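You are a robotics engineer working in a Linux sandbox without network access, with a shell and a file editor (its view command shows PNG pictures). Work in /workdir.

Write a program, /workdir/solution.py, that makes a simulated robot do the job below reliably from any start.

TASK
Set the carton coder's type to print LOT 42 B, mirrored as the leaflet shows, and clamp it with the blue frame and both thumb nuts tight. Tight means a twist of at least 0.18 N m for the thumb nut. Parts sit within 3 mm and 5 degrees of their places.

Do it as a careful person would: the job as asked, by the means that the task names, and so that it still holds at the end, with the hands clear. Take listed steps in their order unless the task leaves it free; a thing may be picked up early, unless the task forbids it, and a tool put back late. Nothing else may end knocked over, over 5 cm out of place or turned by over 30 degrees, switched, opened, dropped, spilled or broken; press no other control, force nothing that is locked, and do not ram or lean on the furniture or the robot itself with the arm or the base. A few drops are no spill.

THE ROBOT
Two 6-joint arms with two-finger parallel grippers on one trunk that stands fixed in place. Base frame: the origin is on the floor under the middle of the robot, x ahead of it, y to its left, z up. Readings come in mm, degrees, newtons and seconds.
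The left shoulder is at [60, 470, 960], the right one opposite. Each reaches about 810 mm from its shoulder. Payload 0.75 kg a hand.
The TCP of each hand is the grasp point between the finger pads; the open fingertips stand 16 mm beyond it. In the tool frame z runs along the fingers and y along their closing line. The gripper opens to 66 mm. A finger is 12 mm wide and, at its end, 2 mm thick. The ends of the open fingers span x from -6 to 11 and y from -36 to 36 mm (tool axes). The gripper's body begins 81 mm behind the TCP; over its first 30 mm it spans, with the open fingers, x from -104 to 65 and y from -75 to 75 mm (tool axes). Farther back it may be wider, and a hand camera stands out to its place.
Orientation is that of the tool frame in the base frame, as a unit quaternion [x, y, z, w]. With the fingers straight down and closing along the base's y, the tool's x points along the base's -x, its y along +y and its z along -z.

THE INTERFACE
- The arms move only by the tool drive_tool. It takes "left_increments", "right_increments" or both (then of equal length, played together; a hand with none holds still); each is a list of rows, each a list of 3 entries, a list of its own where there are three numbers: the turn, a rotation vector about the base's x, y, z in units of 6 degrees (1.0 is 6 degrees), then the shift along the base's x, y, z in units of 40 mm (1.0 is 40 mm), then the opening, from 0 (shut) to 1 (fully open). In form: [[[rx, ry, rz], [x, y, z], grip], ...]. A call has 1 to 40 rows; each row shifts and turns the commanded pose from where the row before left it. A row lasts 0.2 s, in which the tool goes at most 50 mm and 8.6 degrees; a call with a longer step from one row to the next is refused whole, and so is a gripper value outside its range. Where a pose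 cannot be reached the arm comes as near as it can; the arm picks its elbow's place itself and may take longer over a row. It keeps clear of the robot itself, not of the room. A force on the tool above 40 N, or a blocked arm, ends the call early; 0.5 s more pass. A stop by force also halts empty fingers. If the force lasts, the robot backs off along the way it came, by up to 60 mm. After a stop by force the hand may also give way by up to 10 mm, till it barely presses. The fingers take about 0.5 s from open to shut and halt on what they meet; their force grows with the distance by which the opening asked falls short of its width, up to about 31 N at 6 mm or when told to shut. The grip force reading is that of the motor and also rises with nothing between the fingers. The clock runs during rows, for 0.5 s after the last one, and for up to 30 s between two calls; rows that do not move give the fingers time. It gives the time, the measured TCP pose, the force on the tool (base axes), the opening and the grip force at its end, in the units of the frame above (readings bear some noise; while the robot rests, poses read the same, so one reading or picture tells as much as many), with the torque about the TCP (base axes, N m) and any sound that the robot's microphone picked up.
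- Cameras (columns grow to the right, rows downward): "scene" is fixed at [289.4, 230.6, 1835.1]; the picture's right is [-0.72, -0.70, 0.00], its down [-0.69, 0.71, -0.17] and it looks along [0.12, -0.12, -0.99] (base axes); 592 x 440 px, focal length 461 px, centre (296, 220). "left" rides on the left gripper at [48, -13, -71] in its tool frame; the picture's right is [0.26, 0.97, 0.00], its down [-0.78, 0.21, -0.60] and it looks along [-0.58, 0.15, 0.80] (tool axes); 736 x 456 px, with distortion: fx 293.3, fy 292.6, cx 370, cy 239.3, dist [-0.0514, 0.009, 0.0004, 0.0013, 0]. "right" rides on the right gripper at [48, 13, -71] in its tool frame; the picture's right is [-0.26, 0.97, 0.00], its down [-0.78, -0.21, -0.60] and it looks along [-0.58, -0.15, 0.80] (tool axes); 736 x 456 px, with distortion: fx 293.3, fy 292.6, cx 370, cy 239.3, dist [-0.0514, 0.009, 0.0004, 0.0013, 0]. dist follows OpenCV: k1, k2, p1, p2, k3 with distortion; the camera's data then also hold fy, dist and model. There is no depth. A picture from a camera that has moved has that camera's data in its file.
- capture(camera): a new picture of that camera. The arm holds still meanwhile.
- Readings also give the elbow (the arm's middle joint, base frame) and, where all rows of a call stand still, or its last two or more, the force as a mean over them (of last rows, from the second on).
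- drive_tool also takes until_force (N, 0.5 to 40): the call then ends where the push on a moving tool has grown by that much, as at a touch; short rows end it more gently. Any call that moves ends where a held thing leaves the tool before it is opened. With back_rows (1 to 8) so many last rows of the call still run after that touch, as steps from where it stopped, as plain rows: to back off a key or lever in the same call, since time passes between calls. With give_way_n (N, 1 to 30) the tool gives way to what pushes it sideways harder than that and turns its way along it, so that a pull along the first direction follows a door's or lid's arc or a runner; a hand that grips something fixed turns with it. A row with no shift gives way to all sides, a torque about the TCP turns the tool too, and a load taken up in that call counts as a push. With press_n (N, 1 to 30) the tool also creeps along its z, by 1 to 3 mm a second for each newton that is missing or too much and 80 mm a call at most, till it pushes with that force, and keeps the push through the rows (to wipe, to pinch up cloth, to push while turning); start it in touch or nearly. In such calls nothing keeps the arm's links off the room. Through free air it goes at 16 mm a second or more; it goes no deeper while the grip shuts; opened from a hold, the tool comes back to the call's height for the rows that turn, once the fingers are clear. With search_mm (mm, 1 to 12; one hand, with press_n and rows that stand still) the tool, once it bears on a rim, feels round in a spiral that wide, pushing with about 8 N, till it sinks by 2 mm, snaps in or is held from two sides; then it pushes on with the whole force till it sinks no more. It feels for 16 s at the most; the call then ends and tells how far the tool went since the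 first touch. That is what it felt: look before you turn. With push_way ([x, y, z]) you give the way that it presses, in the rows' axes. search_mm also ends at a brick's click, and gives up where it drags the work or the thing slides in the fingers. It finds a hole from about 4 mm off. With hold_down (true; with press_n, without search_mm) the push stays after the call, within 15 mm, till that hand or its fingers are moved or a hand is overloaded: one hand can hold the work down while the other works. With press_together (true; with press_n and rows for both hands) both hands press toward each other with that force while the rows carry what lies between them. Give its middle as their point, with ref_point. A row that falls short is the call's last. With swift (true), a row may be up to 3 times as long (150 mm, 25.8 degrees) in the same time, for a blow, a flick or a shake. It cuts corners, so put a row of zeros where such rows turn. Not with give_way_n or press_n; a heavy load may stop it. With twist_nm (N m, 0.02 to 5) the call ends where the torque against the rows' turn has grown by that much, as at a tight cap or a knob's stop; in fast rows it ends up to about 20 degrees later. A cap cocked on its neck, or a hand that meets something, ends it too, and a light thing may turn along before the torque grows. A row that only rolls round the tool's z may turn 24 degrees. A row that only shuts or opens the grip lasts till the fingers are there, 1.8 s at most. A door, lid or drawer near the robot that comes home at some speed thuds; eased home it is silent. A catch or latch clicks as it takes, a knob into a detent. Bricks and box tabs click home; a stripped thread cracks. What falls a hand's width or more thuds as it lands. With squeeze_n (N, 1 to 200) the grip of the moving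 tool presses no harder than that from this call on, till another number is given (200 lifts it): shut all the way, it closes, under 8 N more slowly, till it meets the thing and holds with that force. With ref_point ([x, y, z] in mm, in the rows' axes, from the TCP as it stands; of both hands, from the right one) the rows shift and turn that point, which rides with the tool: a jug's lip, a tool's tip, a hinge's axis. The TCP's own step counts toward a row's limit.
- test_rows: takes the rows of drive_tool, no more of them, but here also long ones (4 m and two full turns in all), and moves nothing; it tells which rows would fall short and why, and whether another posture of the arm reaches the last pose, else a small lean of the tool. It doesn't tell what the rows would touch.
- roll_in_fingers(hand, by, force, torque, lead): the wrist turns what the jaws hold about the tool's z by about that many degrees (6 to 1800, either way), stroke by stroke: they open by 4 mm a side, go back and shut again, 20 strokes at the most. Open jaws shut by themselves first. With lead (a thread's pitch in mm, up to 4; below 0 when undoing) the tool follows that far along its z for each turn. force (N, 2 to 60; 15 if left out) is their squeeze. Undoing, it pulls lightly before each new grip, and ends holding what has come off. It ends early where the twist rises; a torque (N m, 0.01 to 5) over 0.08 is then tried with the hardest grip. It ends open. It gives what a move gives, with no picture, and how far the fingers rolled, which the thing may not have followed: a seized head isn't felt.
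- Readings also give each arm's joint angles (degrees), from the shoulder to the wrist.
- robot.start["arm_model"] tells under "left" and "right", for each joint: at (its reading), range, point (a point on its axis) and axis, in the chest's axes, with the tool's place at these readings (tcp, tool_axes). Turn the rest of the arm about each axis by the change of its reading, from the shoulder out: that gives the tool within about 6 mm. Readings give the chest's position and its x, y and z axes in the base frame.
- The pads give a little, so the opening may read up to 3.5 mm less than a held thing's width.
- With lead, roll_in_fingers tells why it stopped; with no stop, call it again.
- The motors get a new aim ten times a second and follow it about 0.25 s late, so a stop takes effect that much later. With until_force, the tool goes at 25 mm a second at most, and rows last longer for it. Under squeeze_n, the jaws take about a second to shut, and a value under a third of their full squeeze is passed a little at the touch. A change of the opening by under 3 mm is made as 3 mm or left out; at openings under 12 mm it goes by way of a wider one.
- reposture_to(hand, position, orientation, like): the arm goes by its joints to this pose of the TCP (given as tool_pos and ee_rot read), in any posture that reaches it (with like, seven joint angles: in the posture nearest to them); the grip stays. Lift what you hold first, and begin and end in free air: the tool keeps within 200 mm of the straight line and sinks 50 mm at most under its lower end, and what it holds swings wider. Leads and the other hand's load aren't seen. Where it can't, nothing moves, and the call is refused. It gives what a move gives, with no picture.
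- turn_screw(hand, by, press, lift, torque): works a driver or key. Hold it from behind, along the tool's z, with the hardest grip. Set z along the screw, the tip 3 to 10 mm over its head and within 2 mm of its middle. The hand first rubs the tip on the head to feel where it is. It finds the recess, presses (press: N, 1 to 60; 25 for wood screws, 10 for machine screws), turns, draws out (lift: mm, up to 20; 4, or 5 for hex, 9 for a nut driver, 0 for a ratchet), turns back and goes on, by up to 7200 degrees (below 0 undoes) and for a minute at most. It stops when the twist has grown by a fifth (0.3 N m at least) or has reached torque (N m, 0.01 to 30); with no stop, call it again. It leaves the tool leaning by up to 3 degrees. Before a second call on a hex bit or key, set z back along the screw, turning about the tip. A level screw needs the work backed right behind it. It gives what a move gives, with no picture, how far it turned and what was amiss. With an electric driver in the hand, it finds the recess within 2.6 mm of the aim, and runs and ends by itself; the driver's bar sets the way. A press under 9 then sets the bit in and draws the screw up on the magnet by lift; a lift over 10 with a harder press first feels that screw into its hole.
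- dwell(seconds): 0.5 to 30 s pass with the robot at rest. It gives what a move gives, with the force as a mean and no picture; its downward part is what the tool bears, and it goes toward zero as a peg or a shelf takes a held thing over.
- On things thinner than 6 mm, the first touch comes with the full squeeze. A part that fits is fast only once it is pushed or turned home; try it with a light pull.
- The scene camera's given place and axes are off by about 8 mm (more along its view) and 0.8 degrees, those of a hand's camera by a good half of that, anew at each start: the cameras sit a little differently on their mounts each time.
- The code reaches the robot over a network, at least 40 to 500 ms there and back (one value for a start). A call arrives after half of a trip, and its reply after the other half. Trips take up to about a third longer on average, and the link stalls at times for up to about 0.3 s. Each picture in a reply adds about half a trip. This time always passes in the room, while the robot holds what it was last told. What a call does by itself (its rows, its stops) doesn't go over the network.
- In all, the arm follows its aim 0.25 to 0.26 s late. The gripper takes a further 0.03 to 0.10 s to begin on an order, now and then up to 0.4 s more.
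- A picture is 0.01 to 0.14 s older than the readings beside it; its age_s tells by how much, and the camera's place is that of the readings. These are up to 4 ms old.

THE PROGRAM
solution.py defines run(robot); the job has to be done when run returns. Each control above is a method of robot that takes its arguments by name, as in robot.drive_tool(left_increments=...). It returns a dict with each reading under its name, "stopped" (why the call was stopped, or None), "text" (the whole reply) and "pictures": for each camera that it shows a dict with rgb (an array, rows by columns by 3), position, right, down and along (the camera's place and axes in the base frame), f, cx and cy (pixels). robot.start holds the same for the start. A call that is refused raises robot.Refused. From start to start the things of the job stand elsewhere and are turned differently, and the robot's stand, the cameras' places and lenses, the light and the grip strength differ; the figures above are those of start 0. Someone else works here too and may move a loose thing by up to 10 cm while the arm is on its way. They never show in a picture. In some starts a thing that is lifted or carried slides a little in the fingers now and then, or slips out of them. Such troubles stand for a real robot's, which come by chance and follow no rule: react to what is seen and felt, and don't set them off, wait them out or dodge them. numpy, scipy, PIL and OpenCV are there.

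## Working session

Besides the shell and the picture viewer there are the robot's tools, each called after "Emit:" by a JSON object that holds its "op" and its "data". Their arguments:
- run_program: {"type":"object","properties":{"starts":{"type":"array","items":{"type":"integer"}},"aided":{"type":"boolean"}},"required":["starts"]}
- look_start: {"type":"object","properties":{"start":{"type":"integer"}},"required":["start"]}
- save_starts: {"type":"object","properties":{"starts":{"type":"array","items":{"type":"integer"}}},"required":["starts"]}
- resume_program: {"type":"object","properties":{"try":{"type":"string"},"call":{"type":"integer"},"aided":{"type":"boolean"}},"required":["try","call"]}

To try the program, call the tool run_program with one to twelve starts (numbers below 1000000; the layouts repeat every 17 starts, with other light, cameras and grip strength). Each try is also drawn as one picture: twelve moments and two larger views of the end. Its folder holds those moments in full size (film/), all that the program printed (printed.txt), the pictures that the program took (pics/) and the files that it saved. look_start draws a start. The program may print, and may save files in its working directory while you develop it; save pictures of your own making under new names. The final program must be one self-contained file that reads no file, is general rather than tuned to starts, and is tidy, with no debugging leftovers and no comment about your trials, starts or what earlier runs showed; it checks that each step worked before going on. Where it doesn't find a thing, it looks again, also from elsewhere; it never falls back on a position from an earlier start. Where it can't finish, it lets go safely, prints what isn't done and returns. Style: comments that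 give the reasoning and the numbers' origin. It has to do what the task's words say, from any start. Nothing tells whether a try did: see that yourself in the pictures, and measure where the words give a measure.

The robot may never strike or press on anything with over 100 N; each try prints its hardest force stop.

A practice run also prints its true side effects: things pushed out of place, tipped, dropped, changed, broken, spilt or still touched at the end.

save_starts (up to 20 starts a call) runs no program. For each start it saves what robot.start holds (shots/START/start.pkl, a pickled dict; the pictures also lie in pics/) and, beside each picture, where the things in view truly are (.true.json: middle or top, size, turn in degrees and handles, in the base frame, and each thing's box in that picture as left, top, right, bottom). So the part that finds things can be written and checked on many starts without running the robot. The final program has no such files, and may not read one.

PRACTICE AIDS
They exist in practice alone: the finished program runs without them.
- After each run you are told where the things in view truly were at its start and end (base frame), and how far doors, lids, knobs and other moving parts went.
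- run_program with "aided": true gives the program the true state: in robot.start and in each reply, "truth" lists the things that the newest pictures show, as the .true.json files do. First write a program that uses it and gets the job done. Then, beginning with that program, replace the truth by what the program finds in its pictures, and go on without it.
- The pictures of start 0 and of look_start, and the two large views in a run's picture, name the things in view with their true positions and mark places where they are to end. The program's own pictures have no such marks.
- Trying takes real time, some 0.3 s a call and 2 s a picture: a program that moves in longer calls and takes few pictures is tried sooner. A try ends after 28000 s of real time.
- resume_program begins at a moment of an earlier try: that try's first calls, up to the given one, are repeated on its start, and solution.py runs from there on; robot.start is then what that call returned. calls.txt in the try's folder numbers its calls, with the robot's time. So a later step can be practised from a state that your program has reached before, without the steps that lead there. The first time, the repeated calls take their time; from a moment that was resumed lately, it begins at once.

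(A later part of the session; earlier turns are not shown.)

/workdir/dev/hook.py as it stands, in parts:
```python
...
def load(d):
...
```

```bash
cd /workdir && cat src/d_arm.py
```

```text
# ---------------------------------------------------------------- one arm and its camera

FULL_OPENING = 66.0
# Corners of the finger on the tool's +y side, with its pad at y = 0.
FINGER = np.array([(8, 0, 15), (-2, 0, 15), (8.5, 1.9, 15), (20, 27.6, -43), (-30, 8, -64),
                   (22, 8, -64), (29, 60, -46), (-30, 60, -70)], float)
FINGER_EDGES = edges_between([(14.21, 14.74, -14), (7, -0.1, 14.9), (-1.3, -0.2, 14)],
                             [(8.48, 1.89, 15), (-1, -0.21, 14.54), (-15.74, 3.89, -25)], "black", 1.5)


def on_finger(points, opening, sign):
    return (points + (0, opening / 2, 0)) * (1, sign, 1)


def step_sizes(tools):
    """Shifts and turns from each pose of a sequence to the next."""
    turns = Rotation.from_matrix(tools[1:, :3, :3] @ np.swapaxes(tools[:-1, :3, :3], 1, 2))
    return np.diff(tools[:, :3, 3], axis=0), np.degrees(turns.as_rotvec())


def between(a, b, count=12):
    """Poses on the straight way from a to b."""
    step = six(inv(a) @ b)
    return np.array([a @ pose(*step * t) for t in np.linspace(0, 1, count)])


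def lag_terms(q, ways):
    """The factors of each joint's sag and friction: 1, load, way of turning, way times load.

    The load is the torque of the arm's weight, about 1 with the links held out level.
    """
    forearm = about(1, q[1] + q[2])
    hand = forearm @ about(2, q[3]) @ about(1, q[4])
    moment = np.cross(hand[:, 2], (0, 0, -1))
    elbow = forearm[0, 2] + 0.25 * hand[0, 2]
    shoulder = 0.6 * np.sin(np.radians(q[1] + CRANK)) + 0.5 * elbow
    load = np.array([0, shoulder, elbow, moment @ forearm[:, 2], moment @ hand[:, 1], 0])
    return np.array([np.ones(6), load, ways, ways * abs(load)])


# Degrees of lag for each of these factors and each joint, as measured on this type of arm.
TYPICAL_LAG = np.array([(0, 0.05, 0, 0, 0, 0), (0, -1.42, -0.5, -0.5, -0.48, 0),
                        (0.34, 0.1, 0.35, 0.1, 0.08, 0.28), (0, 0.68, 0.07, 0, 0, 0)])


class Arm:
    """Moves one arm in true poses: its readings corrected by the calibrated joint offsets.

    Each joint comes to rest behind its command by a sag plus or minus its friction,
    according to the way it last turned.  Both are learnt from every free move (with a
    Kalman filter) and added to the commands.
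    """

    def __init__(self, robot, side):
        self.robot, self.side = robot, side
        self.offsets = np.zeros(6)
        self.read(robot.start)
        self.mount = inv(self.tool) @ Picture(robot.start["pictures"][side]).camera
        self.lag = TYPICAL_LAG.copy()
        self.lag_doubt = np.diag(np.repeat([0.1, 0.15, 0.06, 0.07], 6) ** 2)
        self.aim = None              # the command, as joint angles; None while it isn't known
        self.grip = 1.0
        self.held = self.hold = None     # the part in the fingers and its pose in the tool frame
        self.grip_index = None           # which of its kind's grips that is
        self.parked = False
        self.finger_mount = self.window = None      # set by measure_mount

    def read(self, reply):
        signs = (-1, 1, 1, -1, 1, -1) if self.side == "left" else 1
        angles = np.delete(reply[self.side + "_joint angles"], 2) * signs
        m = forward(self.side, angles)
        m[:3, 3] = reply[self.side + "_tool_pos"]       # ten times finer than the angles
        self.reading = inverse(self.side, m)
        self.opening = reply[self.side + "_grip_width"]

    @property
    def joints(self):
        return self.reading + self.offsets

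    @property
    def tool(self):
        return forward(self.side, self.joints)

    # ---- moving

    def call(self, control, **arguments):
        try:
            reply = getattr(self.robot, control)(**arguments)
        except self.robot.Refused as refusal:
            raise Trouble(f"the {self.side} arm refused a move: {refusal}") from None
        self.read(reply)
        return reply

    def command(self, m):
        """Set the command outright (drive_tool only adds to it), so that it is known."""
        self.call("reposture_to", hand=self.side, position=m[:3, 3].tolist(),
                  orientation=Rotation.from_matrix(m[:3, :3]).as_quat().tolist())
        self.aim = inverse(self.side, m)

    def drive(self, rows, **limits):
        reply = self.call("drive_tool", **{self.side + "_increments": rows}, **limits)
        why = reply["stopped"] or "out of reach" * ("out of reach" in reply["text"])
        if why:
            self.aim = None
            raise (Resisted if "torque grew" in why else Trouble)(f"the {self.side} arm halted: {why}")

    def send(self, aims, **limits):
        """Play joint commands as rows."""
        chain = [self.aim]
        for aim in aims:
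            shift, turn = step_sizes(forward(self.side, [chain[-1], aim]))
            pieces = 1 + int(max(norm(shift) / 47, norm(turn) / 8.1))    # a row: 50 mm, 8.6 degrees
            chain += list(np.linspace(chain[-1], aim, pieces + 1)[1:])
        rows = [[(turn / 6).tolist(), (shift / 40).tolist(), self.grip]
                for shift, turn in zip(*step_sizes(forward(self.side, chain)))]
        self.aim = None
        for first in range(0, len(rows), 40):
            self.drive(rows[first:first + 40], **limits)
        self.aim = chain[-1]

    def lag_at(self, q, ways):
        return (self.lag * lag_terms(q, ways + np.zeros(6))).sum(0)

    def hold_here(self):
        """After the robot has changed the command by itself, make it the present pose."""
        self.command(forward(self.side, self.reading + self.lag_at(self.joints, 0)))

    def aims_along(self, path, pace, ways):
        """Joint commands for a dense path of true joint angles, and the ways the joints end on."""
        shifts, turns = step_sizes(forward(self.side, path))
        rows = np.r_[0, np.cumsum(np.maximum(norm(shifts, axis=1) / 42, norm(turns, axis=1) / 7.6))] / pace
        # Easing out makes the joints stop alike each time, which the learnt lag relies on.
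        steps = [0.4] + [1] * int(np.ceil(rows[-1] - 1.3)) + [0.6, 0.24, 0.06, 0]
        aims, before = [], path[0]
        for mark in np.cumsum(steps) / sum(steps) * rows[-1]:
            q = np.array([np.interp(mark, rows, column) for column in path.T])
            ways = np.clip(ways + (q - before) / 0.1, -1, 1)
            aims.append(q - self.offsets + self.lag_at(q, ways))
            before = q
        return aims, ways

    @property
    def ways(self):
        """Where each joint stands within its friction, from -1 to 1."""
        sag, full = self.lag_at(self.joints, 0), self.lag_at(self.joints, 1)
        return np.clip((self.aim - self.reading - sag) / np.maximum(full - sag, 0.05), -1, 1)

    def follow(self, path, pace=1.0, free=True, **limits):
        """Go along a path of true joint angles; `free` if it ends touching nothing."""
        self.parked = False
        if self.aim is None:
            self.hold_here()
        aims, ways = self.aims_along(path, pace, self.ways)
        self.send(aims, **limits)
        if free and norm(self.miss(forward(self.side, path[-1]))) < 7:
            self.learn_lag(path[-1], ways)
        elif free:
            note("far off", self.miss(forward(self.side, path[-1])))
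            self.aim = None

    def learn_lag(self, q, ways):
        jacobian = np.hstack(step_sizes(forward(self.side, q + 0.01 * np.tri(7, 6, -1)))).T / 0.01
        h = jacobian @ np.hstack([np.diag(term) for term in lag_terms(q, ways)])
        noise = np.diag([0.6] * 3 + [0.2] * 3) ** 2        # the robot's rounding of its command
        self.lag_doubt[:6, :6] += 0.03 ** 2 * np.eye(6)
        gain = self.lag_doubt @ h.T @ inv(h @ self.lag_doubt @ h.T + noise)
        self.lag += (gain @ jacobian @ (q - self.joints)).reshape(4, 6)
        self.lag_doubt -= gain @ h @ self.lag_doubt

    def line(self, target, pace=0.4, free=True):
        self.follow(inverse(self.side, between(self.tool, target)), pace, free)

    def relax(self):
        """Stop pushing, so that the hand does not spring aside when the jaws open."""
        if self.aim is not None:
            self.send([self.reading + self.lag_at(self.joints, 0)])

    def miss(self, target):
        """How far the pads are from where the target pose has them."""
        return apply(self.tool, PAD) - apply(target, PAD)

    def settle(self, target, within=1.2):
        """Close in on a pose.  The robot rounds its command to about 1 mm, so that is the limit."""
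        for _ in range(4):
            if norm(self.miss(target) * (1, 1, 0.7)) < within:
                break
            self.line(target)
        if norm(self.miss(target)) > within + 3:
            raise Trouble(f"the {self.side} hand is held up {norm(self.miss(target)):.0f} mm from its aim")

    def set_opening(self, opening):
        self.grip = min(opening / FULL_OPENING, 1.0)
        self.drive([[[0, 0, 0], [0, 0, 0], self.grip]] * 2)

    def shut_on(self, name, width):
        """Grip a thing of this width; the pads give up to 3.5 mm."""
        self.set_opening(0)
        if not width - 4.5 < self.opening < width + 1.5:
            raise Trouble(f"the jaws shut to {self.opening:.0f} mm on the {name}, not to {width:.0f}")

    # ---- seeing

    def look(self):
        """A new picture, with the fingers masked and the camera at its calibrated place."""
        picture = Picture(self.robot.capture(camera=self.side)["pictures"][self.side])
        picture.camera = self.mount
        for sign in (-1, 1):
            picture.hide(on_finger(FINGER, self.opening, sign))
        picture.arm, picture.reading = self, self.reading
        picture.camera = self.tool @ self.mount
        return picture

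    def measure_mount(self):
        """Find where the camera sits on the hand from the outline of the open fingers."""
        def fingers(_):
            return [Edges(on_finger(FINGER_EDGES.points, self.opening, sign),
                          FINGER_EDGES.ways * (sign, 1, sign), "black") for sign in (-1, 1)]

        picture = Picture(self.robot.capture(camera=self.side)["pictures"][self.side])
        picture.camera = self.mount
        found = max((fit(fingers, pose(*start), [picture], (6, 6, 6, 0.3, 0.3, 0.3), (16, 8, 4, 2))
                     for start in box(-3, 3, -3, 3, -3, 3)), key=lambda f: f.count)
        if found.share < 0.6:
            return False
        self.mount = self.finger_mount = inv(found.pose) @ self.mount
        self.window = picture            # what the camera can see, in the tool frame
        picture.camera = self.mount
        for sign in (-1, 1):
            picture.hide(on_finger(FINGER, FULL_OPENING, sign))
        return True

    def would_see(self, tools, points):
        """For each tool pose, which of the points the camera would have in view."""
        return self.window.sees((points - tools[:, None, :3, 3]) @ tools[:, :3, :3])


# ---------------------------------------------------------------- reach and room

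def lattice(xs, ys, zs, radius):
    return [(x, y, z, radius) for x in xs for y in ys for z in zs]


# The hand as balls (x, y, z, radius) in the tool frame.  One finger, as FINGER:
FINGER_BALLS = np.array(
    lattice((-2, 3, 8), [1], [15], 1) + lattice((-3, 3, 8), [2.7], [8], 2.4)
    + lattice((-5, 1, 7), [5], [-1], 4) + lattice((-6, 7), [8.5], [-13], 6.5)
    + lattice((-9, 8), [13], [-28], 9) + lattice((-12, 10), [19], [-46], 13)
    + lattice((-14, 12), [25], [-68], 18))
# The slide rail, the camera, the box on the other side of the hand, the motor and the wrist:
HAND_BALLS = np.array(
    lattice((-25, 25), (-57, -19, 19, 57), [-98], 24) + lattice([50], (-14, 14), [-84], 24)
    + lattice((-72, -98), (-17, 17), [-126], 25) + lattice([0], [0], (-150, -200), 50))

BERTH = 8.0          # the body keeps this much farther off than the fingers: the type board's height

Obstacle = namedtuple("Obstacle", "into half")      # a box: base-to-box transform, half sizes


def obstacle(m, corners):
    low, high = corners.min(0), corners.max(0)
    return Obstacle(inv(m @ pose(*(low + high) / 2)), (high - low) / 2)


def distance(points, obstacles):
    """From each point to the nearest obstacle; below zero inside one."""
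    flat = np.reshape(points, (-1, 3))
    nearest = np.full(len(flat), np.inf)
    for into, half in obstacles:
        x, y, z = (abs(apply(into, flat)) - half).T
        outside = np.sqrt(x.clip(0) ** 2 + y.clip(0) ** 2 + z.clip(0) ** 2)
        nearest = np.minimum(nearest, outside + np.maximum(np.maximum(x, y), z).clip(None, 0))
    return nearest.reshape(np.shape(points)[:-1])


def clearance(tools, opening, obstacles, load=()):
    """For each tool pose, the least gap between the obstacles and the hand with its load."""
    balls = np.vstack([(FINGER_BALLS + (0, opening / 2, 0, 0)) * (1, sign, 1, 1) for sign in (-1, 1)]
                      + [HAND_BALLS + (0, 0, 0, BERTH)] + [(*corner, 0) for corner in load])
    centres = balls[:, :3] @ np.swapaxes(tools[:, :3, :3], 1, 2) + tools[:, None, :3, 3]
    return (distance(centres, obstacles) - balls[:, 3]).min(1, initial=np.inf)


# The joints' ranges less 3 to 5 degrees for their lag.  The elbow (straight at 11 degrees)
# and the wrist (straight at 0) are kept bent, as the arm loses a direction there.
JOINT_LOW = np.array([-170, -100, 36, -170, 10, -171])
JOINT_HIGH = np.array([170, 66, 170, 170, 122, 171])
JOINT_EASE = np.array([10, 5, 14, 10, 12, 10])


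def strain(arm, tools):
    """0 for poses that the arm takes with ease, 1 a joint at its limit, infinite beyond."""
    q = inverse(arm.side, tools) - arm.offsets
    room = np.minimum(q - JOINT_LOW, JOINT_HIGH - q) / JOINT_EASE
    return np.where((room > 0).all(-1), ((1 - room).clip(0) ** 2).sum(-1), np.inf)
```

Emit:
{"op": "run_program", "data": {"starts": [1,4,5,6,7,8,13,14], "aided": true}}

```text
start 1: the program ran to its end; ended at 1221 s after 522 calls; force stops 0; side effects: none; picture: runs/028_start1/film.png
truly, at the start (base frame, mm): letter b type block middle [510.0, 46.0, 762.0], turned -119.0 degrees; figure two type block middle [463.0, 118.0, 762.0], turned -29.0 degrees; figure four type block middle [452.0, -96.0, 764.0], turned -109.0 degrees; word lot type block middle [312.0, 143.0, 762.0], turned 81.0 degrees; clamp frame middle [365.0, -240.0, 763.0], turned -69.0 degrees; thumb nut middle [487.0, 286.0, 760.0], turned 19.0 degrees; thumb nut middle [482.0, 218.0, 760.0], turned -107.0 degrees; letter a type block middle [365.0, 156.0, 770.0], turned -90.0 degrees; figure one type block middle [366.0, 41.0, 770.0], turned -90.0 degrees; type board middle [366.0, 56.0, 752.0], turned -90.0 degrees; figure seven type block middle [367.0, -50.0, 770.0], turned -90.0 degrees; marker cap middle [608.0, 182.0, 756.0], turned 8.0 degrees; frame rest middle [365.0, -240.0, 754.0], turned -69.0 degrees; marker pen middle [616.0, 130.0, 757.0], turned 8.0 degrees; type holder middle [502.0, -118.0, 770.0], turned -90.0 degrees; leaflet middle [553.0, -436.0, 881.0], turned -135.0 degrees
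truly, at the end (base frame, mm): letter b type block middle [501.0, -40.0, 776.0], turned -90.0 degrees; figure two type block middle [501.0, -56.0, 776.0], turned -90.0 degrees; figure four type block middle [501.0, -72.0, 776.0], turned -90.0 degrees; word lot type block middle [501.0, -99.0, 776.0], turned -90.0 degrees; clamp frame middle [501.0, -73.0, 773.0], turned 90.0 degrees; thumb nut middle [450.0, 60.0, 760.0], turned -73.0 degrees; thumb nut middle [590.0, 15.0, 760.0], turned 52.0 degrees; leaflet middle [553.0, -436.0, 881.0], turned -135.0 degrees; frame rest middle [366.0, -241.0, 754.0], turned -68.0 degrees; letter a type block middle [365.0, 156.0, 770.0], turned -90.0 degrees
truly, parts that move: rear open box tuck flap turns from 10 (shut) to 80 (open) degrees: 62 at the start, 62 to 62 on the way, 62 at the end; rear open box lid turns from 0 (shut) to 115 (open) degrees: 115 at the start, 115 to 115 on the way, 115 at the end; rear open box right dust flap turns from 0 (shut) to 150 (open) degrees: 112 at the start, 112 to 112 on the way, 112 at the end; rear open box left dust flap turns from 0 (shut) to 150 (open) degrees: 112 at the start, 112 to 112 on the way, 112 at the end
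Trying again: the right arm halted: out of reach
Trying again: the right arm halted: out of reach
Trying again: the right arm halted: out of reach
Trying again: the right arm halted: out of reach
Trying again: the right arm halted: out of reach
Trying again: the left arm halted: out of reach
Trying again: the right hand is held up 115 mm from its aim
Trying again: the right arm halted: out of reach
Trying again: the right hand is held up 23 mm from its aim
Trying again: the right arm halted: out of reach
Trying again: the right arm halted: out of reach
Trying again: the right arm halted: out of reach
Giving up: the right arm halted: out of reach.  Not done: the nut is not in its place, the nut is not in its place, a nut is not tight, a nut is not tight.

start 4: the program ran to its end; ended at 1775 s after 722 calls; force stops 0; side effects: none; picture: runs/028_start4/film.png
truly, at the start (base frame, mm): letter b type block middle [520.0, 281.0, 772.0], turned -36.0 degrees; figure two type block middle [313.0, -2.0, 772.0], turned -136.0 degrees; figure four type block middle [410.0, 97.0, 772.0], turned -20.0 degrees; word lot type block middle [483.0, 152.0, 772.0], turned 78.0 degrees; clamp frame middle [424.0, -309.0, 774.0], turned -106.0 degrees; thumb nut middle [448.0, -65.0, 771.0], turned -73.0 degrees; thumb nut middle [458.0, 57.0, 771.0], turned 113.0 degrees; letter a type block middle [359.0, 112.0, 780.0], turned -82.0 degrees; figure seven type block middle [386.0, -92.0, 780.0], turned -82.0 degrees; figure one type block middle [374.0, -2.0, 780.0], turned -82.0 degrees; type board middle [372.0, 13.0, 763.0], turned -82.0 degrees; type holder middle [529.0, -143.0, 780.0], turned -82.0 degrees; frame rest middle [424.0, -309.0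, 765.0], turned -106.0 degrees; marker cap middle [596.0, 168.0, 767.0], turned 16.0 degrees; marker pen middle [611.0, 118.0, 768.0], turned 16.0 degrees; rear open box tuck flap middle [754.0, -202.0, 930.0], turned to 62.0 degrees (shut 10.0, open 80.0)
truly, at the end (base frame, mm): letter b type block middle [519.0, -65.0, 786.0], turned -82.0 degrees; figure two type block middle [521.0, -81.0, 786.0], turned -82.0 degrees; figure four type block middle [523.0, -96.0, 786.0], turned -82.0 degrees; word lot type block middle [526.0, -122.0, 786.0], turned -82.0 degrees; clamp frame middle [524.0, -98.0, 783.0], turned -82.0 degrees; thumb nut middle [513.0, -29.0, 798.0], turned -28.0 degrees; thumb nut middle [532.0, -168.0, 798.0], turned -95.0 degrees; frame rest middle [423.0, -309.0, 765.0], turned -106.0 degrees; leaflet middle [619.0, -452.0, 891.0], turned -127.0 degrees
truly, parts that move: rear open box tuck flap turns from 10 (shut) to 80 (open) degrees: 62 at the start, 62 to 62 on the way, 62 at the end; rear open box lid turns from 0 (shut) to 115 (open) degrees: 115 at the start, 115 to 115 on the way, 115 at the end; rear open box left dust flap turns from 0 (shut) to 150 (open) degrees: 112 at the start, 112 to 112 on the way, 112 at the end; rear open box right dust flap turns from 0 (shut) to 150 (open) degrees: 112 at the start, 112 to 112 on the way, 112 at the end
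Trying again: the right arm halted: out of reach
Trying again: the right hand is held up 28 mm from its aim

start 5: the program ran to its end; ended at 391 s after 188 calls; force stops 0; side effects: coder holder is still touched; coder frame is still touched; picture: runs/028_start5/film.png
truly, at the start (base frame, mm): letter b type block middle [355.0, 372.0, 770.0], turned 160.0 degrees; figure two type block middle [453.0, 225.0, 773.0], turned -54.0 degrees; figure four type block middle [491.0, 233.0, 773.0], turned 15.0 degrees; word lot type block middle [433.0, 62.0, 773.0], turned 8.0 degrees; clamp frame middle [405.0, -179.0, 775.0], turned -88.0 degrees; thumb nut middle [416.0, 401.0, 772.0], turned 51.0 degrees; thumb nut middle [548.0, 206.0, 772.0], turned -97.0 degrees; letter a type block middle [359.0, 267.0, 781.0], turned -86.0 degrees; figure seven type block middle [375.0, 62.0, 781.0], turned -86.0 degrees; figure one type block middle [368.0, 152.0, 781.0], turned -86.0 degrees; type board middle [366.0, 167.0, 764.0], turned -86.0 degrees; frame rest middle [405.0, -179.0, 766.0], turned -88.0 degrees; type holder middle [515.0, 3.0, 781.0], turned -86.0 degrees; marker cap middle [599.0, 310.0, 768.0], turned 12.0 degrees; marker pen middle [611.0, 259.0, 769.0], turned 12.0 degrees
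truly, at the end (base frame, mm): letter b type block middle [509.0, 81.0, 787.0], turned 94.0 degrees; figure two type block middle [510.0, 65.0, 787.0], turned -86.0 degrees; figure four type block middle [512.0, 49.0, 787.0], turned -86.0 degrees; word lot type block middle [514.0, 24.0, 787.0], turned -86.0 degrees; clamp frame middle [512.0, 49.0, 788.0], turned 94.0 degrees; thumb nut middle [416.0, 401.0, 772.0], turned 51.0 degrees; thumb nut middle [548.0, 206.0, 772.0], turned -97.0 degrees; type holder middle [515.0, 3.0, 781.0], turned -86.0 degrees; figure seven type block middle [375.0, 62.0, 781.0], turned -86.0 degrees; figure one type block middle [368.0, 152.0, 781.0], turned -86.0 degrees; type board middle [366.0, 167.0, 764.0], turned -86.0 degrees; marker pen middle [611.0, 259.0, 769.0], turned 12.0 degrees; frame rest middle [406.0, -179.0, 766.0], turned -88.0 degrees; packing slip middle [721.0, 185.0, 760.0], turned 99.0 degrees; letter a type block middle [359.0, 267.0, 781.0], turned -86.0 degrees; rear open box lid middle [755.0, -64.0, 875.0], turned to 115.0 degrees (shut 0.0, open 115.0)
truly, parts that move: rear open box tuck flap turns from 10 (shut) to 80 (open) degrees: 62 at the start, 62 to 62 on the way, 62 at the end; rear open box right dust flap turns from 0 (shut) to 150 (open) degrees: 112 at the start, 112 to 112 on the way, 112 at the end; rear open box lid turns from 0 (shut) to 115 (open) degrees: 115 at the start, 115 to 115 on the way, 115 at the end
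Trying again: the frame does not go over the stud
Trying again: there is no room to put the frame down
Trying again: there is no room to put the frame down
Trying again: there is no room to put the frame down
Trying again: there is no room to put the frame down
Trying again: there is no room to put the frame down
Trying again: there is no room to put the frame down
Trying again: there is no room to put the frame down
Trying again: there is no room to put the frame down
Trying again: there is no room to put the frame down
Trying again: there is no room to put the frame down
Trying again: there is no room to put the frame down
Giving up: there is no room to put the frame down.  Not done: the frame is not in its place, the nut is not in its place, the nut is not in its place, a nut is not tight, a nut is not tight.
The hands are not clear: there is no room to put the frame down

start 6: the program ran to its end; ended at 1440 s after 582 calls; force stops 0; side effects: none; picture: runs/028_start6/film.png
truly, at the start (base frame, mm): letter b type block middle [445.0, 145.0, 763.0], turned 17.0 degrees; figure two type block middle [487.0, 109.0, 757.0], turned 44.0 degrees; figure four type block middle [509.0, 134.0, 763.0], turned 179.0 degrees; word lot type block middle [271.0, -37.0, 763.0], turned -169.0 degrees; clamp frame middle [358.0, -155.0, 765.0], turned -81.0 degrees; thumb nut middle [526.0, 84.0, 762.0], turned 147.0 degrees; thumb nut middle [402.0, 3.0, 762.0], turned -114.0 degrees; letter a type block middle [380.0, 228.0, 771.0], turned -101.0 degrees; figure one type block middle [359.0, 115.0, 771.0], turned -101.0 degrees; type board middle [361.0, 130.0, 754.0], turned -101.0 degrees; figure seven type block middle [341.0, 26.0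, 771.0], turned -101.0 degrees; frame rest middle [358.0, -155.0, 756.0], turned -81.0 degrees; type holder middle [461.0, -68.0, 771.0], turned -101.0 degrees; marker cap middle [624.0, 205.0, 758.0], turned -3.0 degrees; marker pen middle [622.0, 153.0, 759.0], turned -3.0 degrees; leaflet middle [448.0, -389.0, 882.0], turned -146.0 degrees
truly, at the end (base frame, mm): letter b type block middle [476.0, 10.0, 777.0], turned -101.0 degrees; figure two type block middle [473.0, -6.0, 777.0], turned -101.0 degrees; figure four type block middle [470.0, -21.0, 777.0], turned -101.0 degrees; word lot type block middle [466.0, -46.0, 777.0], turned -101.0 degrees; clamp frame middle [471.0, -23.0, 774.0], turned -101.0 degrees; thumb nut middle [483.0, 45.0, 789.0], turned -43.0 degrees; thumb nut middle [456.0, -93.0, 789.0], turned 134.0 degrees; leaflet middle [448.0, -389.0, 882.0], turned -146.0 degrees; letter a type block middle [380.0, 228.0, 771.0], turned -101.0 degrees; sweet sachet middle [475.0, -676.0, 753.0], turned -121.0 degrees; sweet sachet middle [485.0, -687.0, 758.0], turned -114.0 degrees; frame rest middle [357.0, -155.0, 756.0], turned -81.0 degrees
truly, parts that move: rear open box tuck flap turns from 10 (shut) to 80 (open) degrees: 62 at the start, 62 to 62 on the way, 62 at the end; rear open box lid turns from 0 (shut) to 115 (open) degrees: 115 at the start, 115 to 115 on the way, 115 at the end; rear open box right dust flap turns from 0 (shut) to 150 (open) degrees: 112 at the start, 112 to 112 on the way, 112 at the end

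start 7: the program ran to its end; ended at 1514 s after 663 calls; force stops 0; side effects: none; picture: runs/028_start7/film.png
truly, at the start (base frame, mm): letter b type block middle [530.0, 203.0, 768.0], turned -89.0 degrees; figure two type block middle [528.0, 128.0, 768.0], turned -76.0 degrees; figure four type block middle [456.0, 51.0, 768.0], turned -172.0 degrees; word lot type block middle [451.0, 258.0, 768.0], turned 97.0 degrees; clamp frame middle [366.0, -210.0, 770.0], turned -88.0 degrees; thumb nut middle [458.0, 113.0, 767.0], turned -41.0 degrees; thumb nut middle [320.0, 173.0, 767.0], turned 27.0 degrees; figure seven type block middle [394.0, -1.0, 776.0], turned -88.0 degrees; frame rest middle [366.0, -210.0, 761.0], turned -88.0 degrees; letter a type block middle [386.0, 205.0, 776.0], turned -88.0 degrees; figure one type block middle [390.0, 90.0, 776.0], turned -88.0 degrees; type holder middle [531.0, -65.0, 777.0], turned -88.0 degrees; type board middle [390.0, 105.0, 759.0], turned -88.0 degrees; marker cap middle [628.0, 238.0, 763.0], turned 10.0 degrees; marker pen middle [638.0, 187.0, 764.0], turned 10.0 degrees; leaflet middle [591.0, -381.0, 888.0], turned -133.0 degrees
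truly, at the end (base frame, mm): letter b type block middle [529.0, 14.0, 782.0], turned -88.0 degrees; figure two type block middle [529.0, -3.0, 782.0], turned -88.0 degrees; figure four type block middle [530.0, -18.0, 782.0], turned -88.0 degrees; word lot type block middle [531.0, -44.0, 782.0], turned -88.0 degrees; clamp frame middle [531.0, -19.0, 780.0], turned -88.0 degrees; thumb nut middle [532.0, -90.0, 794.0], turned -6.0 degrees; thumb nut middle [527.0, 50.0, 795.0], turned 69.0 degrees; frame rest middle [365.0, -211.0, 761.0], turned -87.0 degrees; leaflet middle [591.0, -381.0, 888.0], turned -133.0 degrees; letter a type block middle [386.0, 205.0, 776.0], turned -88.0 degrees
truly, parts that move: rear open box tuck flap turns from 10 (shut) to 80 (open) degrees: 62 at the start, 62 to 62 on the way, 62 at the end; rear open box lid turns from 0 (shut) to 115 (open) degrees: 115 at the start, 115 to 115 on the way, 115 at the end; rear open box right dust flap turns from 0 (shut) to 150 (open) degrees: 112 at the start, 112 to 112 on the way, 112 at the end

start 8: the program ran to its end; ended at 1965 s after 824 calls; force stops 0; side effects: none; picture: runs/028_start8/film.png
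truly, at the start (base frame, mm): letter b type block middle [269.0, 337.0, 771.0], turned 138.0 degrees; figure two type block middle [412.0, 192.0, 771.0], turned -34.0 degrees; figure four type block middle [367.0, 143.0, 771.0], turned -90.0 degrees; word lot type block middle [419.0, 297.0, 771.0], turned 44.0 degrees; clamp frame middle [366.0, -228.0, 773.0], turned -71.0 degrees; thumb nut middle [339.0, 332.0, 770.0], turned 52.0 degrees; thumb nut middle [243.0, 281.0, 770.0], turned -100.0 degrees; figure seven type block middle [324.0, -2.0, 779.0], turned -85.0 degrees; figure one type block middle [316.0, 89.0, 779.0], turned -85.0 degrees; type holder middle [465.0, -59.0, 780.0], turned -85.0 degrees; type board middle [314.0, 104.0, 762.0], turned -85.0 degrees; letter a type block middle [305.0, 203.0, 779.0], turned -85.0 degrees; frame rest middle [366.0, -228.0, 764.0], turned -71.0 degrees; marker cap middle [545.0, 249.0, 766.0], turned 13.0 degrees; marker pen middle [558.0, 198.0, 767.0], turned 13.0 degrees; rear open box tuck flap middle [687.0, -127.0, 930.0], turned to 62.0 degrees (shut 10.0, open 80.0)
truly, at the end (base frame, mm): letter b type block middle [458.0, 21.0, 785.0], turned -85.0 degrees; figure two type block middle [460.0, 5.0, 785.0], turned -85.0 degrees; figure four type block middle [461.0, -11.0, 785.0], turned -85.0 degrees; word lot type block middle [463.0, -37.0, 785.0], turned -85.0 degrees; clamp frame middle [462.0, -13.0, 783.0], turned 95.0 degrees; thumb nut middle [467.0, -83.0, 797.0], turned 168.0 degrees; thumb nut middle [422.0, -153.0, 770.0], turned -167.0 degrees; leaflet middle [541.0, -371.0, 890.0], turned -130.0 degrees; letter a type block middle [305.0, 203.0, 779.0], turned -85.0 degrees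; frame rest middle [366.0, -228.0, 764.0], turned -71.0 degrees
truly, parts that move: rear open box tuck flap turns from 10 (shut) to 80 (open) degrees: 62 at the start, 62 to 62 on the way, 62 at the end; rear open box lid turns from 0 (shut) to 115 (open) degrees: 115 at the start, 115 to 115 on the way, 115 at the end; rear open box right dust flap turns from 0 (shut) to 150 (open) degrees: 112 at the start, 112 to 112 on the way, 112 at the end; rear open box left dust flap turns from 0 (shut) to 150 (open) degrees: 112 at the start, 112 to 112 on the way, 112 at the end
Trying again: the nut does not sit in its place
Trying again: the nut does not go over the stud
Trying again: the left arm halted: out of reach
Trying again: the left arm halted: out of reach
Trying again: the left arm halted: out of reach
Trying again: the left hand is held up 34 mm from its aim
Trying again: the nut does not go over the stud
Trying again: the left arm halted: out of reach
Trying again: the left arm halted: out of reach
Trying again: the left arm halted: out of reach
Trying again: the left arm halted: out of reach
Trying again: the nut does not go over the stud
Giving up: the nut does not go over the stud.  Not done: the nut is not in its place, the nut is not in its place, a nut is not tight, a nut is not tight.

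start 13: the program ran to its end; ended at 1897 s after 819 calls; force stops 0; side effects: none; picture: runs/028_start13/film.png
truly, at the start (base frame, mm): letter b type block middle [345.0, -42.0, 772.0], turned 77.0 degrees; figure two type block middle [588.0, 294.0, 772.0], turned 73.0 degrees; figure four type block middle [498.0, 203.0, 772.0], turned 81.0 degrees; word lot type block middle [518.0, 271.0, 772.0], turned -71.0 degrees; clamp frame middle [421.0, -129.0, 773.0], turned -92.0 degrees; thumb nut middle [486.0, 64.0, 770.0], turned -11.0 degrees; thumb nut middle [347.0, 135.0, 770.0], turned 114.0 degrees; frame rest middle [421.0, -129.0, 764.0], turned -92.0 degrees; figure seven type block middle [414.0, 37.0, 780.0], turned -88.0 degrees; type holder middle [552.0, -27.0, 780.0], turned -88.0 degrees; figure one type block middle [411.0, 128.0, 780.0], turned -88.0 degrees; leaflet middle [613.0, -343.0, 891.0], turned -133.0 degrees; type board middle [410.0, 143.0, 762.0], turned -88.0 degrees
truly, at the end (base frame, mm): letter b type block middle [549.0, 53.0, 786.0], turned -88.0 degrees; figure two type block middle [550.0, 36.0, 786.0], turned -87.0 degrees; figure four type block middle [550.0, 20.0, 786.0], turned -87.0 degrees; word lot type block middle [551.0, -6.0, 786.0], turned -88.0 degrees; clamp frame middle [551.0, 18.0, 783.0], turned -88.0 degrees; thumb nut middle [553.0, -51.0, 798.0], turned 180.0 degrees; thumb nut middle [548.0, 88.0, 798.0], turned -9.0 degrees; letter a type block middle [406.0, 243.0, 780.0], turned -88.0 degrees; leaflet middle [613.0, -343.0, 891.0], turned -133.0 degrees
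truly, parts that move: rear open box tuck flap turns from 10 (shut) to 80 (open) degrees: 62 at the start, 62 to 62 on the way, 62 at the end; rear open box lid turns from 0 (shut) to 115 (open) degrees: 115 at the start, 115 to 115 on the way, 115 at the end; rear open box right dust flap turns from 0 (shut) to 150 (open) degrees: 112 at the start, 112 to 112 on the way, 112 at the end
Trying again: the 2 is not where it was
Trying again: the right arm halted: out of reach

start 14: the program ran to its end; ended at 1701 s after 749 calls; force stops 0; side effects: none; picture: runs/028_start14/film.png
truly, at the start (base frame, mm): letter b type block middle [267.0, -40.0, 769.0], turned 18.0 degrees; figure two type block middle [351.0, 404.0, 769.0], turned -142.0 degrees; figure four type block middle [464.0, 258.0, 769.0], turned 121.0 degrees; word lot type block middle [528.0, 166.0, 771.0], turned 54.0 degrees; clamp frame middle [328.0, -165.0, 771.0], turned -89.0 degrees; thumb nut middle [412.0, 88.0, 768.0], turned 152.0 degrees; thumb nut middle [361.0, -39.0, 768.0], turned 61.0 degrees; figure seven type block middle [342.0, 83.0, 777.0], turned -94.0 degrees; figure one type block middle [348.0, 173.0, 777.0], turned -94.0 degrees; type board middle [348.0, 188.0, 760.0], turned -94.0 degrees; letter a type block middle [355.0, 288.0, 777.0], turned -94.0 degrees; type holder middle [472.0, 5.0, 778.0], turned -94.0 degrees; frame rest middle [328.0, -165.0, 762.0], turned -89.0 degrees; marker pen middle [604.0, 245.0, 765.0], turned 4.0 degrees; leaflet middle [500.0, -315.0, 889.0], turned -139.0 degrees; marker cap middle [599.0, 297.0, 764.0], turned 4.0 degrees
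truly, at the end (base frame, mm): letter b type block middle [478.0, 83.0, 783.0], turned -94.0 degrees; figure two type block middle [476.0, 66.0, 783.0], turned -94.0 degrees; figure four type block middle [475.0, 51.0, 783.0], turned -94.0 degrees; word lot type block middle [474.0, 25.0, 783.0], turned -94.0 degrees; clamp frame middle [476.0, 51.0, 781.0], turned 86.0 degrees; thumb nut middle [470.0, -20.0, 795.0], turned 108.0 degrees; thumb nut middle [480.0, 120.0, 796.0], turned -23.0 degrees; letter a type block middle [355.0, 288.0, 777.0], turned -94.0 degrees; leaflet middle [500.0, -315.0, 889.0], turned -139.0 degrees; figure one type block middle [348.0, 173.0, 777.0], turned -94.0 degrees; type board middle [348.0, 188.0, 760.0], turned -94.0 degrees; sweet sachet middle [558.0, -497.0, 765.0], turned 166.0 degrees; frame rest middle [329.0, -165.0, 762.0], turned -89.0 degrees; sweet sachet middle [569.0, -479.0, 759.0], turned 107.0 degrees; sweet sachet middle [584.0, -534.0, 769.0], turned 122.0 degrees; sweet sachet middle [564.0, -596.0, 759.0], turned -114.0 degrees
truly, parts that move: rear open box tuck flap turns from 10 (shut) to 80 (open) degrees: 62 at the start, 62 to 62 on the way, 62 at the end; rear open box lid turns from 0 (shut) to 115 (open) degrees: 115 at the start, 115 to 115 on the way, 115 at the end; rear open box right dust flap turns from 0 (shut) to 150 (open) degrees: 112 at the start, 112 to 112 on the way, 112 at the end; rear open box left dust flap turns from 0 (shut) to 150 (open) degrees: 112 at the start, 112 to 112 on the way, 112 at the end
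Trying again: the left arm halted: stopped in row 6 (left hand): the held thing left the tool; the commanded pose is now the measured one
Trying again: the right arm halted: out of reach
Trying again: the left hand is held up 19 mm from its aim
Trying again: the left hand is held up 11 mm from its aim
Trying again: the left hand is held up 15 mm from its aim
Trying again: the left hand is held up 22 mm from its aim
The nut is down and the fingers slip on it, but its twist was not measured.
```

```bash
cd /workdir && cat o; cat dev/calls.py; cat dev/moves.py; for s in 1 4 13 14; do echo == $s; grep -n "REPLY" runs/028_start$s/out.txt | grep -v "torque grew" | cut -c1-330 | head -8; done
```

```text
#!/bin/bash
# o RUN [grep -v pattern] [tail]
d=$(ls -d /workdir/runs/*$1 | tail -1); echo "== $d"
grep -Ev "\] (holder|${2:-zzzz})" $d/out.txt | sed -E 's/array\(//g; s/ +/ /g; s/\[ /[/g' | cut -c1-170 | tail -${3:-200}
import sys;sys.path.insert(0,'/workdir/dev')
import hook,glob,numpy as np
d=sorted(glob.glob('/workdir/runs/*'+sys.argv[1]))[-1];a,b=int(sys.argv[2]),int(sys.argv[3])
for n,(name,k,r) in enumerate(hook.load(d)):
    if n>b: break
    if n<a or name=='capture': continue
    if isinstance(r,str): print(n,name,r);continue
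    h=k.get('hand') or ('left' if 'left_increments' in k else 'right');rows=k.get(h+'_increments',[])
    print(n,name[:5],h[0],'t',r['time'],len(rows),(sum(np.array(x[1]) for x in rows)*40).round(1) if rows else '',r[h+'_tool_pos'],np.delete(r[h+'_joint angles'],2),r[h+'_ft_force'],r[h+'_grip_width'])
import sys;sys.path.insert(0,'/workdir/dev')
import hook,glob,re
d=sorted(glob.glob('/workdir/runs/*'+sys.argv[1]))[-1];seen=set();a=int(sys.argv[3]) if len(sys.argv)>3 else 0;b=int(sys.argv[4]) if len(sys.argv)>4 else 1e9
for n,(name,k,r) in enumerate(hook.load(d)):
    if n>b: break
    for t in (r.get('truth',[]) if isinstance(r,dict) else []):
        key=(t['name'],tuple(t['centre']),t.get('yaw'),t.get('tilt'))
        if re.search(sys.argv[2],t['name']) and key not in seen:
            seen.add(key)
            if n>=a: print(n,*key)
== 1
119:[224 520s] REPLY drive_tool None ['right hand out of reach, approached as far as the arm can: row 21 (row 21: joint 2 at its end (1 is at the shoulder); short by 3.0 mm and 3.0 degrees)']
135:[262 612s] REPLY drive_tool None ['right hand out of reach, approached as far as the arm can: row 18 (row 18: joint 2 at its end (1 is at the shoulder); short by 1.0 mm and 3.0 degrees)']
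144:[282 667s] REPLY drive_tool None ['right hand out of reach, approached as far as the arm can: row 17 (row 17: joint 2 at its end (1 is at the shoulder); short by 1.0 mm and 3.0 degrees)']
153:[305 719s] REPLY drive_tool None ['right hand out of reach, approached as far as the arm can: row 1 (row 1: joint 2 at its end (1 is at the shoulder); short by 5.0 mm and 0.0 degrees)']
162:[327 772s] REPLY drive_tool None ['right hand out of reach, approached as far as the arm can: row 1 (row 1: joint 2 at its end (1 is at the shoulder); short by 6.0 mm and 1.0 degrees)']
177:[360 845s] REPLY drive_tool None ['left hand out of reach, approached as far as the arm can: row 31 (row 31: joint 2 at its end (1 is at the shoulder); short by 1.0 mm and 3.0 degrees)']
197:[415 977s] REPLY drive_tool None ['right hand out of reach, approached as far as the arm can: row 6 (row 6: joint 2 at its end (1 is at the shoulder); short by 3.0 mm and 3.0 degrees)']
219:[463 1076s] REPLY drive_tool None ['right hand out of reach, approached as far as the arm can: row 1 (row 1: joint 2 at its end (1 is at the shoulder); short by 7.0 mm and 1.0 degrees)']
== 4
190:[441 1121s] REPLY drive_tool None ['right hand out of reach, approached as far as the arm can: row 2 (row 2: joint 2, 6 at its end (1 is at the shoulder); short by 7.0 mm and 1.0 degrees)']
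== 13
126:[245 550s] REPLY drive_tool None ['right hand out of reach, approached as far as the arm can: row 25 (row 25: joint 2 at its end (1 is at the shoulder); short by 3.0 mm and 3.0 degrees)']
== 14
60:[120 272s] REPLY drive_tool stopped in row 6 (left hand): the held thing left the tool; the commanded pose is now the measured one ['stopped in row 6 (left hand): the held thing left the tool; the commanded pose is now the measured one']
122:[225 485s] REPLY drive_tool None ['right hand out of reach, approached as far as the arm can: row 15 (row 15: the arm is stretched; short by 42.0 mm and 6.0 degrees)']
```

```bash
cd /workdir && cat src/a_geo.py
```

```text
"""Set the carton coder's type to LOT 42 B and clamp it with the frame and both thumb nuts.

The arms are soft and their readings are some degrees off, so everything is placed by the
hand cameras: each arm is first calibrated against the type holder, each part is measured
where it lies and again in the fingers, and the last millimetre is left to the arm's give.

Units are mm, degrees, N and N m.  A pose is a 4 x 4 matrix.  Part sizes were measured on
the parts with the calibrated hand cameras; arm and gripper sizes are from the robot's data.
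"""
from collections import namedtuple

import cv2
import numpy as np
from numpy.linalg import inv, norm
from scipy.optimize import least_squares
from scipy.spatial.transform import Rotation


class Trouble(Exception):
    """A step did not work; the message says what was seen or felt."""


class Resisted(Trouble):
    """A turn ended at the twist that it was limited to."""


# ---------------------------------------------------------------- geometry

def pose(x=0.0, y=0.0, z=0.0, rx=0.0, ry=0.0, rz=0.0):
    """The pose with this position and this rotation vector."""
    m = np.eye(4)
    m[:3, :3] = cv2.Rodrigues(np.radians([float(rx), float(ry), float(rz)]))[0]
    m[:3, 3] = x, y, z
    return m


def six(m):
    """Position and rotation vector of a pose: the inverse of pose()."""
    return np.r_[m[:3, 3], np.degrees(Rotation.from_matrix(m[:3, :3]).as_rotvec())]


def apply(m, points):
    return np.asarray(points, float) @ m[:3, :3].T + m[:3, 3]


def shifted(m, by):
    """The pose (or stack of poses) moved along the base axes."""
    m = np.array(m)
    m[..., :3, 3] += by
    return m


def raised(m, by):
    return shifted(m, (0, 0, by))


def lean(m):
    """Angle between the pose's z axis and the vertical."""
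    return np.degrees(np.arccos(np.clip(m[..., 2, 2], -1, 1)))


def heading(v):
    return np.degrees(np.arctan2(v[..., 1], v[..., 0]))


def unit(v):
    return v / (norm(v, axis=-1, keepdims=True) + 1e-12)


def turn_onto(a, b):
    """The shortest rotation that takes direction a to direction b."""
    a, b = unit(np.asarray(a, float)), unit(np.asarray(b, float))
    axis = np.cross(a, b)
    return pose(0, 0, 0, *unit(axis) * np.degrees(np.arctan2(norm(axis), a @ b)))


def box(x0, x1, y0, y1, z0, z1):
    return np.array([(x, y, z) for x in (x0, x1) for y in (y0, y1) for z in (z0, z1)], float)


def circle(radius, z, x=0.0, count=24):
    a = np.arange(count) * 2 * np.pi / count
    return np.c_[x + radius * np.cos(a), radius * np.sin(a), np.full(count, float(z))]


def rectangle(half_x, half_y, z):
    return np.array([(-half_x, -half_y, z), (half_x, -half_y, z),
                     (half_x, half_y, z), (-half_x, half_y, z)], float)


# ---------------------------------------------------------------- arm kinematics
# Joints: azimuth, shoulder, elbow, forearm roll, wrist pitch, tool spin.  The lengths and
# the crank in the upper arm follow from the joint axes in robot.start["arm_model"].

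SHOULDER = {"left": np.array([60.0, 470.0, 960.0]), "right": np.array([60.0, -470.0, 960.0])}
UPPER_ARM, CRANK, FOREARM, HAND = 305.85, 11.25, 300.0, 199.8


def about(axis, angles):
    """Rotation matrices about the y (1) or z (2) axis, for any array of angles."""
    a = np.radians(angles)
    i, j = (axis + 1) % 3, (axis + 2) % 3
    r = np.zeros(np.shape(a) + (3, 3))
    r[..., axis, axis] = 1
    r[..., i, i] = r[..., j, j] = np.cos(a)
    r[..., j, i] = np.sin(a)
    r[..., i, j] = -np.sin(a)
    return r


def forward(side, q):
    """Tool pose(s) for joint angles."""
    q = np.moveaxis(np.asarray(q, float), -1, 0)
    base = about(2, q[0])
    forearm = base @ about(1, q[1] + q[2])
    tool = forearm @ about(2, q[3]) @ about(1, q[4]) @ about(2, q[5])
    m = np.zeros(tool.shape[:-2] + (4, 4))
    m[..., :3, :3], m[..., 3, 3] = tool, 1
    m[..., :3, 3] = (SHOULDER[side] + UPPER_ARM * (base @ about(1, q[1] + CRANK))[..., 2]
                     + FOREARM * forearm[..., 2] + HAND * tool[..., 2])
    return m


def inverse(side, m):
    """Joint angles (elbow up) for tool pose(s); out of reach, the elbow comes out straight."""
    w = m[..., :3, 3] - HAND * m[..., :3, 2] - SHOULDER[side]
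    cosine = ((w * w).sum(-1) - UPPER_ARM ** 2 - FOREARM ** 2) / (2 * UPPER_ARM * FOREARM)
    bend = np.arccos(np.clip(cosine, -1, 1))
    upper = (np.arctan2(norm(w[..., :2], axis=-1), w[..., 2])
             - np.arctan2(FOREARM * np.sin(bend), UPPER_ARM + FOREARM * np.cos(bend)))
    q1, q2, q3 = heading(w), np.degrees(upper) - CRANK, np.degrees(bend) + CRANK
    r = np.swapaxes(about(2, q1) @ about(1, q2 + q3), -1, -2) @ m[..., :3, :3]
    spin = np.degrees(np.arctan2(r[..., 2, 1], -r[..., 2, 0]))
    return np.stack([q1, q2, q3, heading(r[..., 2]), lean(r), spin], -1)
```

```bash
cd /workdir && python3 - <<'E'
import pickle
s=pickle.load(open('shots/0/start.pkl','rb'))
for j in s['arm_model']['right']['joints'] if 'joints' in s['arm_model']['right'] else s['arm_model']['right']: print(j)
E
sed -n 108,122p runs/028_start1/out.txt | cut -c1-200; python3 dev/calls.py 028_start1 218 228; echo; sed -n 183,194p runs/028_start4/out.txt | cut -c1-200;  python3 dev/calls.py 028_start4 436 445
```

```text
at
range
point
axis
slides
tcp
tool_axes
[205 466s] inspect frame 0.96 304 [ 0.62 -1.57 -0.78  0.14 -0.52  0.25]
[205 466s] STATE 5 False
[205 466s] plan nut left 0 0.00 0.01 2.60 0.00
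[208 478s] measure nut 0.93 56 [ 0.59  0.21  0.24 -0.15 -0.24  0.76]
[210 483s] at grip [0.07 0.07 0.15]
[211 484s] shut [-0.09  0.08 -0.11] 24.40 25.60
[213 486s] hold nut 0.82 [0.42 0.12 0.03] 0.88 [0.36 0.54 3.64]
[216 497s] hold nut 0.82 [0.42 0.11 0.03] 0.90 [0.37 0.45 4.54]
[217 500s] put down [-0.26 -0.09  1.05]
[220 505s] plan nut right 14 30.00 0.30 0.30 0.00
[223 514s] measure nut 1.00 48 [ 1.3   0.03  2.3  -0.17 -0.1  -1.72]
[224 520s] REPLY drive_tool None ['right hand out of reach, approached as far as the arm can: row 21 (row 21: joint 2 at its end (1 is at the shoulder); short by 3.0 mm and 3.0 degrees)']
[224 520s] TROUBLE the right arm halted: out of reach
[224 520s] STATE 5 True
[237 540s] spot [368. 160. 748.] A 0.83 [364.11 157.35 771.02] 1
218 drive l t 501.0 1 [ 4.  -2.2 15.7] [450.2, 68.8, 782.9] [ 44.4  54.8  55.2   4.1  70.6 142.3] [4.4, -5.1, -0.4] 24.3
219 drive l t 502.4 2 [0 0 0] [449.8, 68.8, 783.0] [ 44.4  54.8  55.2   4.2  70.6 142.3] [4.7, -4.1, -1.4] 37.4
220 drive l t 504.6 7 [ 1.4 -1.9 42.9] [449.7, 68.5, 817.6] [ 44.4  51.6  54.5   4.2  74.3 142.3] [-1.2, 1.9, -2.6] 37.4
221 drive l t 509.0 18 [-212.   399.2  208.4] [246.3, 460.4, 1048.1] [ -1.2 -32.4 122.    4.   91.4   6.1] [3.7, -0.9, 2.4] 37.4
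222 drive r t 514.0 21 [ 208.2  523.7 -217.7] [450.0, 51.2, 821.7] [ 49.2  53.2  55.9  18.7  45.  148.2] [-9.3, -9.9, 1.2] 66.0
224 drive r t 519.5 40 [-85.4 -95.7 -25.9] [424.3, 24.4, 810.8] [43.8 71.1 22.6 31.7 86.1 91.4] [0.3, 0.6, 0.9] 39.0
225 drive r t 520.7 2 [0 0 0] [424.8, 24.8, 810.8] [43.8 71.1 22.6 31.7 85.9 91.4] [4.7, 4.1, 1.7] 39.0
226 repos r t 521.7 0  [424.9, 24.8, 810.3] [43.8 71.1 22.8 31.7 85.7 91.3] [8.0, 8.2, -2.0] 39.0
227 drive r t 523.9 7 [ 0.1 -0.2 37.8] [424.4, 23.3, 844.2] [43.7 68.6 21.4 31.6 89.1 93. ] [-3.9, -4.4, -1.3] 39.0
228 drive r t 527.7 15 [ 63.2 -50.7  91.8] [489.1, -21.2, 935.0] [ 38.9  33.6  76.2  41.   37.5 149.3] [8.8, 7.4, -2.0] 66.0

[426 1082s] 2583.70 0 [ 3.7  0.1 -0.2  0.3 -0.5  0.6] 24.30 [([69.0, 3.0, 40.0], -94.0, 0)]
[430 1092s] 2608.70 0 [ 2.9 -0.2 -0.4  0.1 -0.4  0.8] 24.30 [([70.0, 3.0, 40.0], -95.0, 0)]
[436 1102s] inspect nut 0.77 111 [-1.    0.12 -0.94  1.39  1.43 -2.02]
[436 1102s] STATE 6 False
[436 1102s] plan nut right 9 -22.50 0.15 0.17 0.17
[438 1110s] measure nut 0.95 71 [ 0.44  0.07  0.49 -1.14 -0.35 -1.15]
[439 1118s] far off [ 4.47 -0.12 13.48]
[441 1121s] REPLY drive_tool None ['right hand out of reach, approached as far as the arm can: row 2 (row 2: joint 2, 6 at its end (1 is at the shoulder); short by 7.0 mm and 1.0 degrees)']
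[441 1121s] TROUBLE the right arm halted: out of reach
[441 1121s] STATE 6 True
[454 1142s] spot [376. -94. 758.] 7 0.81 [382.56 -93.42 779.12] 1
[454 1142s] spot [364.   3. 758.] 1 0.61 [369.95  -3.29 779.58] 2
437 drive r t 1110.2 33 [-49.1  71.2 -24.7] [443.8, -64.4, 830.8] [ 53.2  51.3  54.3 -19.3  76.8 105.5] [-6.1, -9.6, 1.2] 65.9
439 drive r t 1118.1 32 [-14.3 -26.6 -24.7] [430.6, -85.5, 820.2] [ 46.   69.4  21.    0.  109.4 175. ] [-4.9, -5.1, 5.8] 39.0
440 repos r t 1119.2 0  [431.5, -84.0, 827.4] [ 46.   69.   20.2   0.2 110.  175. ] [-8.0, -8.4, 2.3] 39.0
441 drive r t 1120.8 5 [ -7.    1.5 -20.5] [432.4, -82.8, 825.5] [ 46.   69.3  19.9   0.2 109.6 175. ] [-3.3, -3.4, 3.6] 39.0
442 drive r t 1122.1 2 [0 0 0] [431.6, -83.8, 822.5] [ 46.   69.3  20.6   0.2 109.3 175. ] [-1.0, -0.6, 4.6] 39.0
443 repos r t 1123.2 0  [431.3, -84.4, 823.1] [ 46.   69.2  20.8   0.1 109.4 175. ] [-4.8, -5.0, -0.8] 39.0
444 drive r t 1125.5 7 [-0.1 -0.9 41.5] [431.7, -84.4, 855.2] [ 46.   68.8  15.1   0.1 114.7 174.5] [2.4, 1.6, -4.2] 39.0
445 drive r t 1128.8 12 [-43.5  94.5  74.5] [393.0, 9.3, 931.3] [ 60.2  38.8  58.6 -15.9  68.4 146.9] [6.1, 12.0, -0.5] 65.9
```

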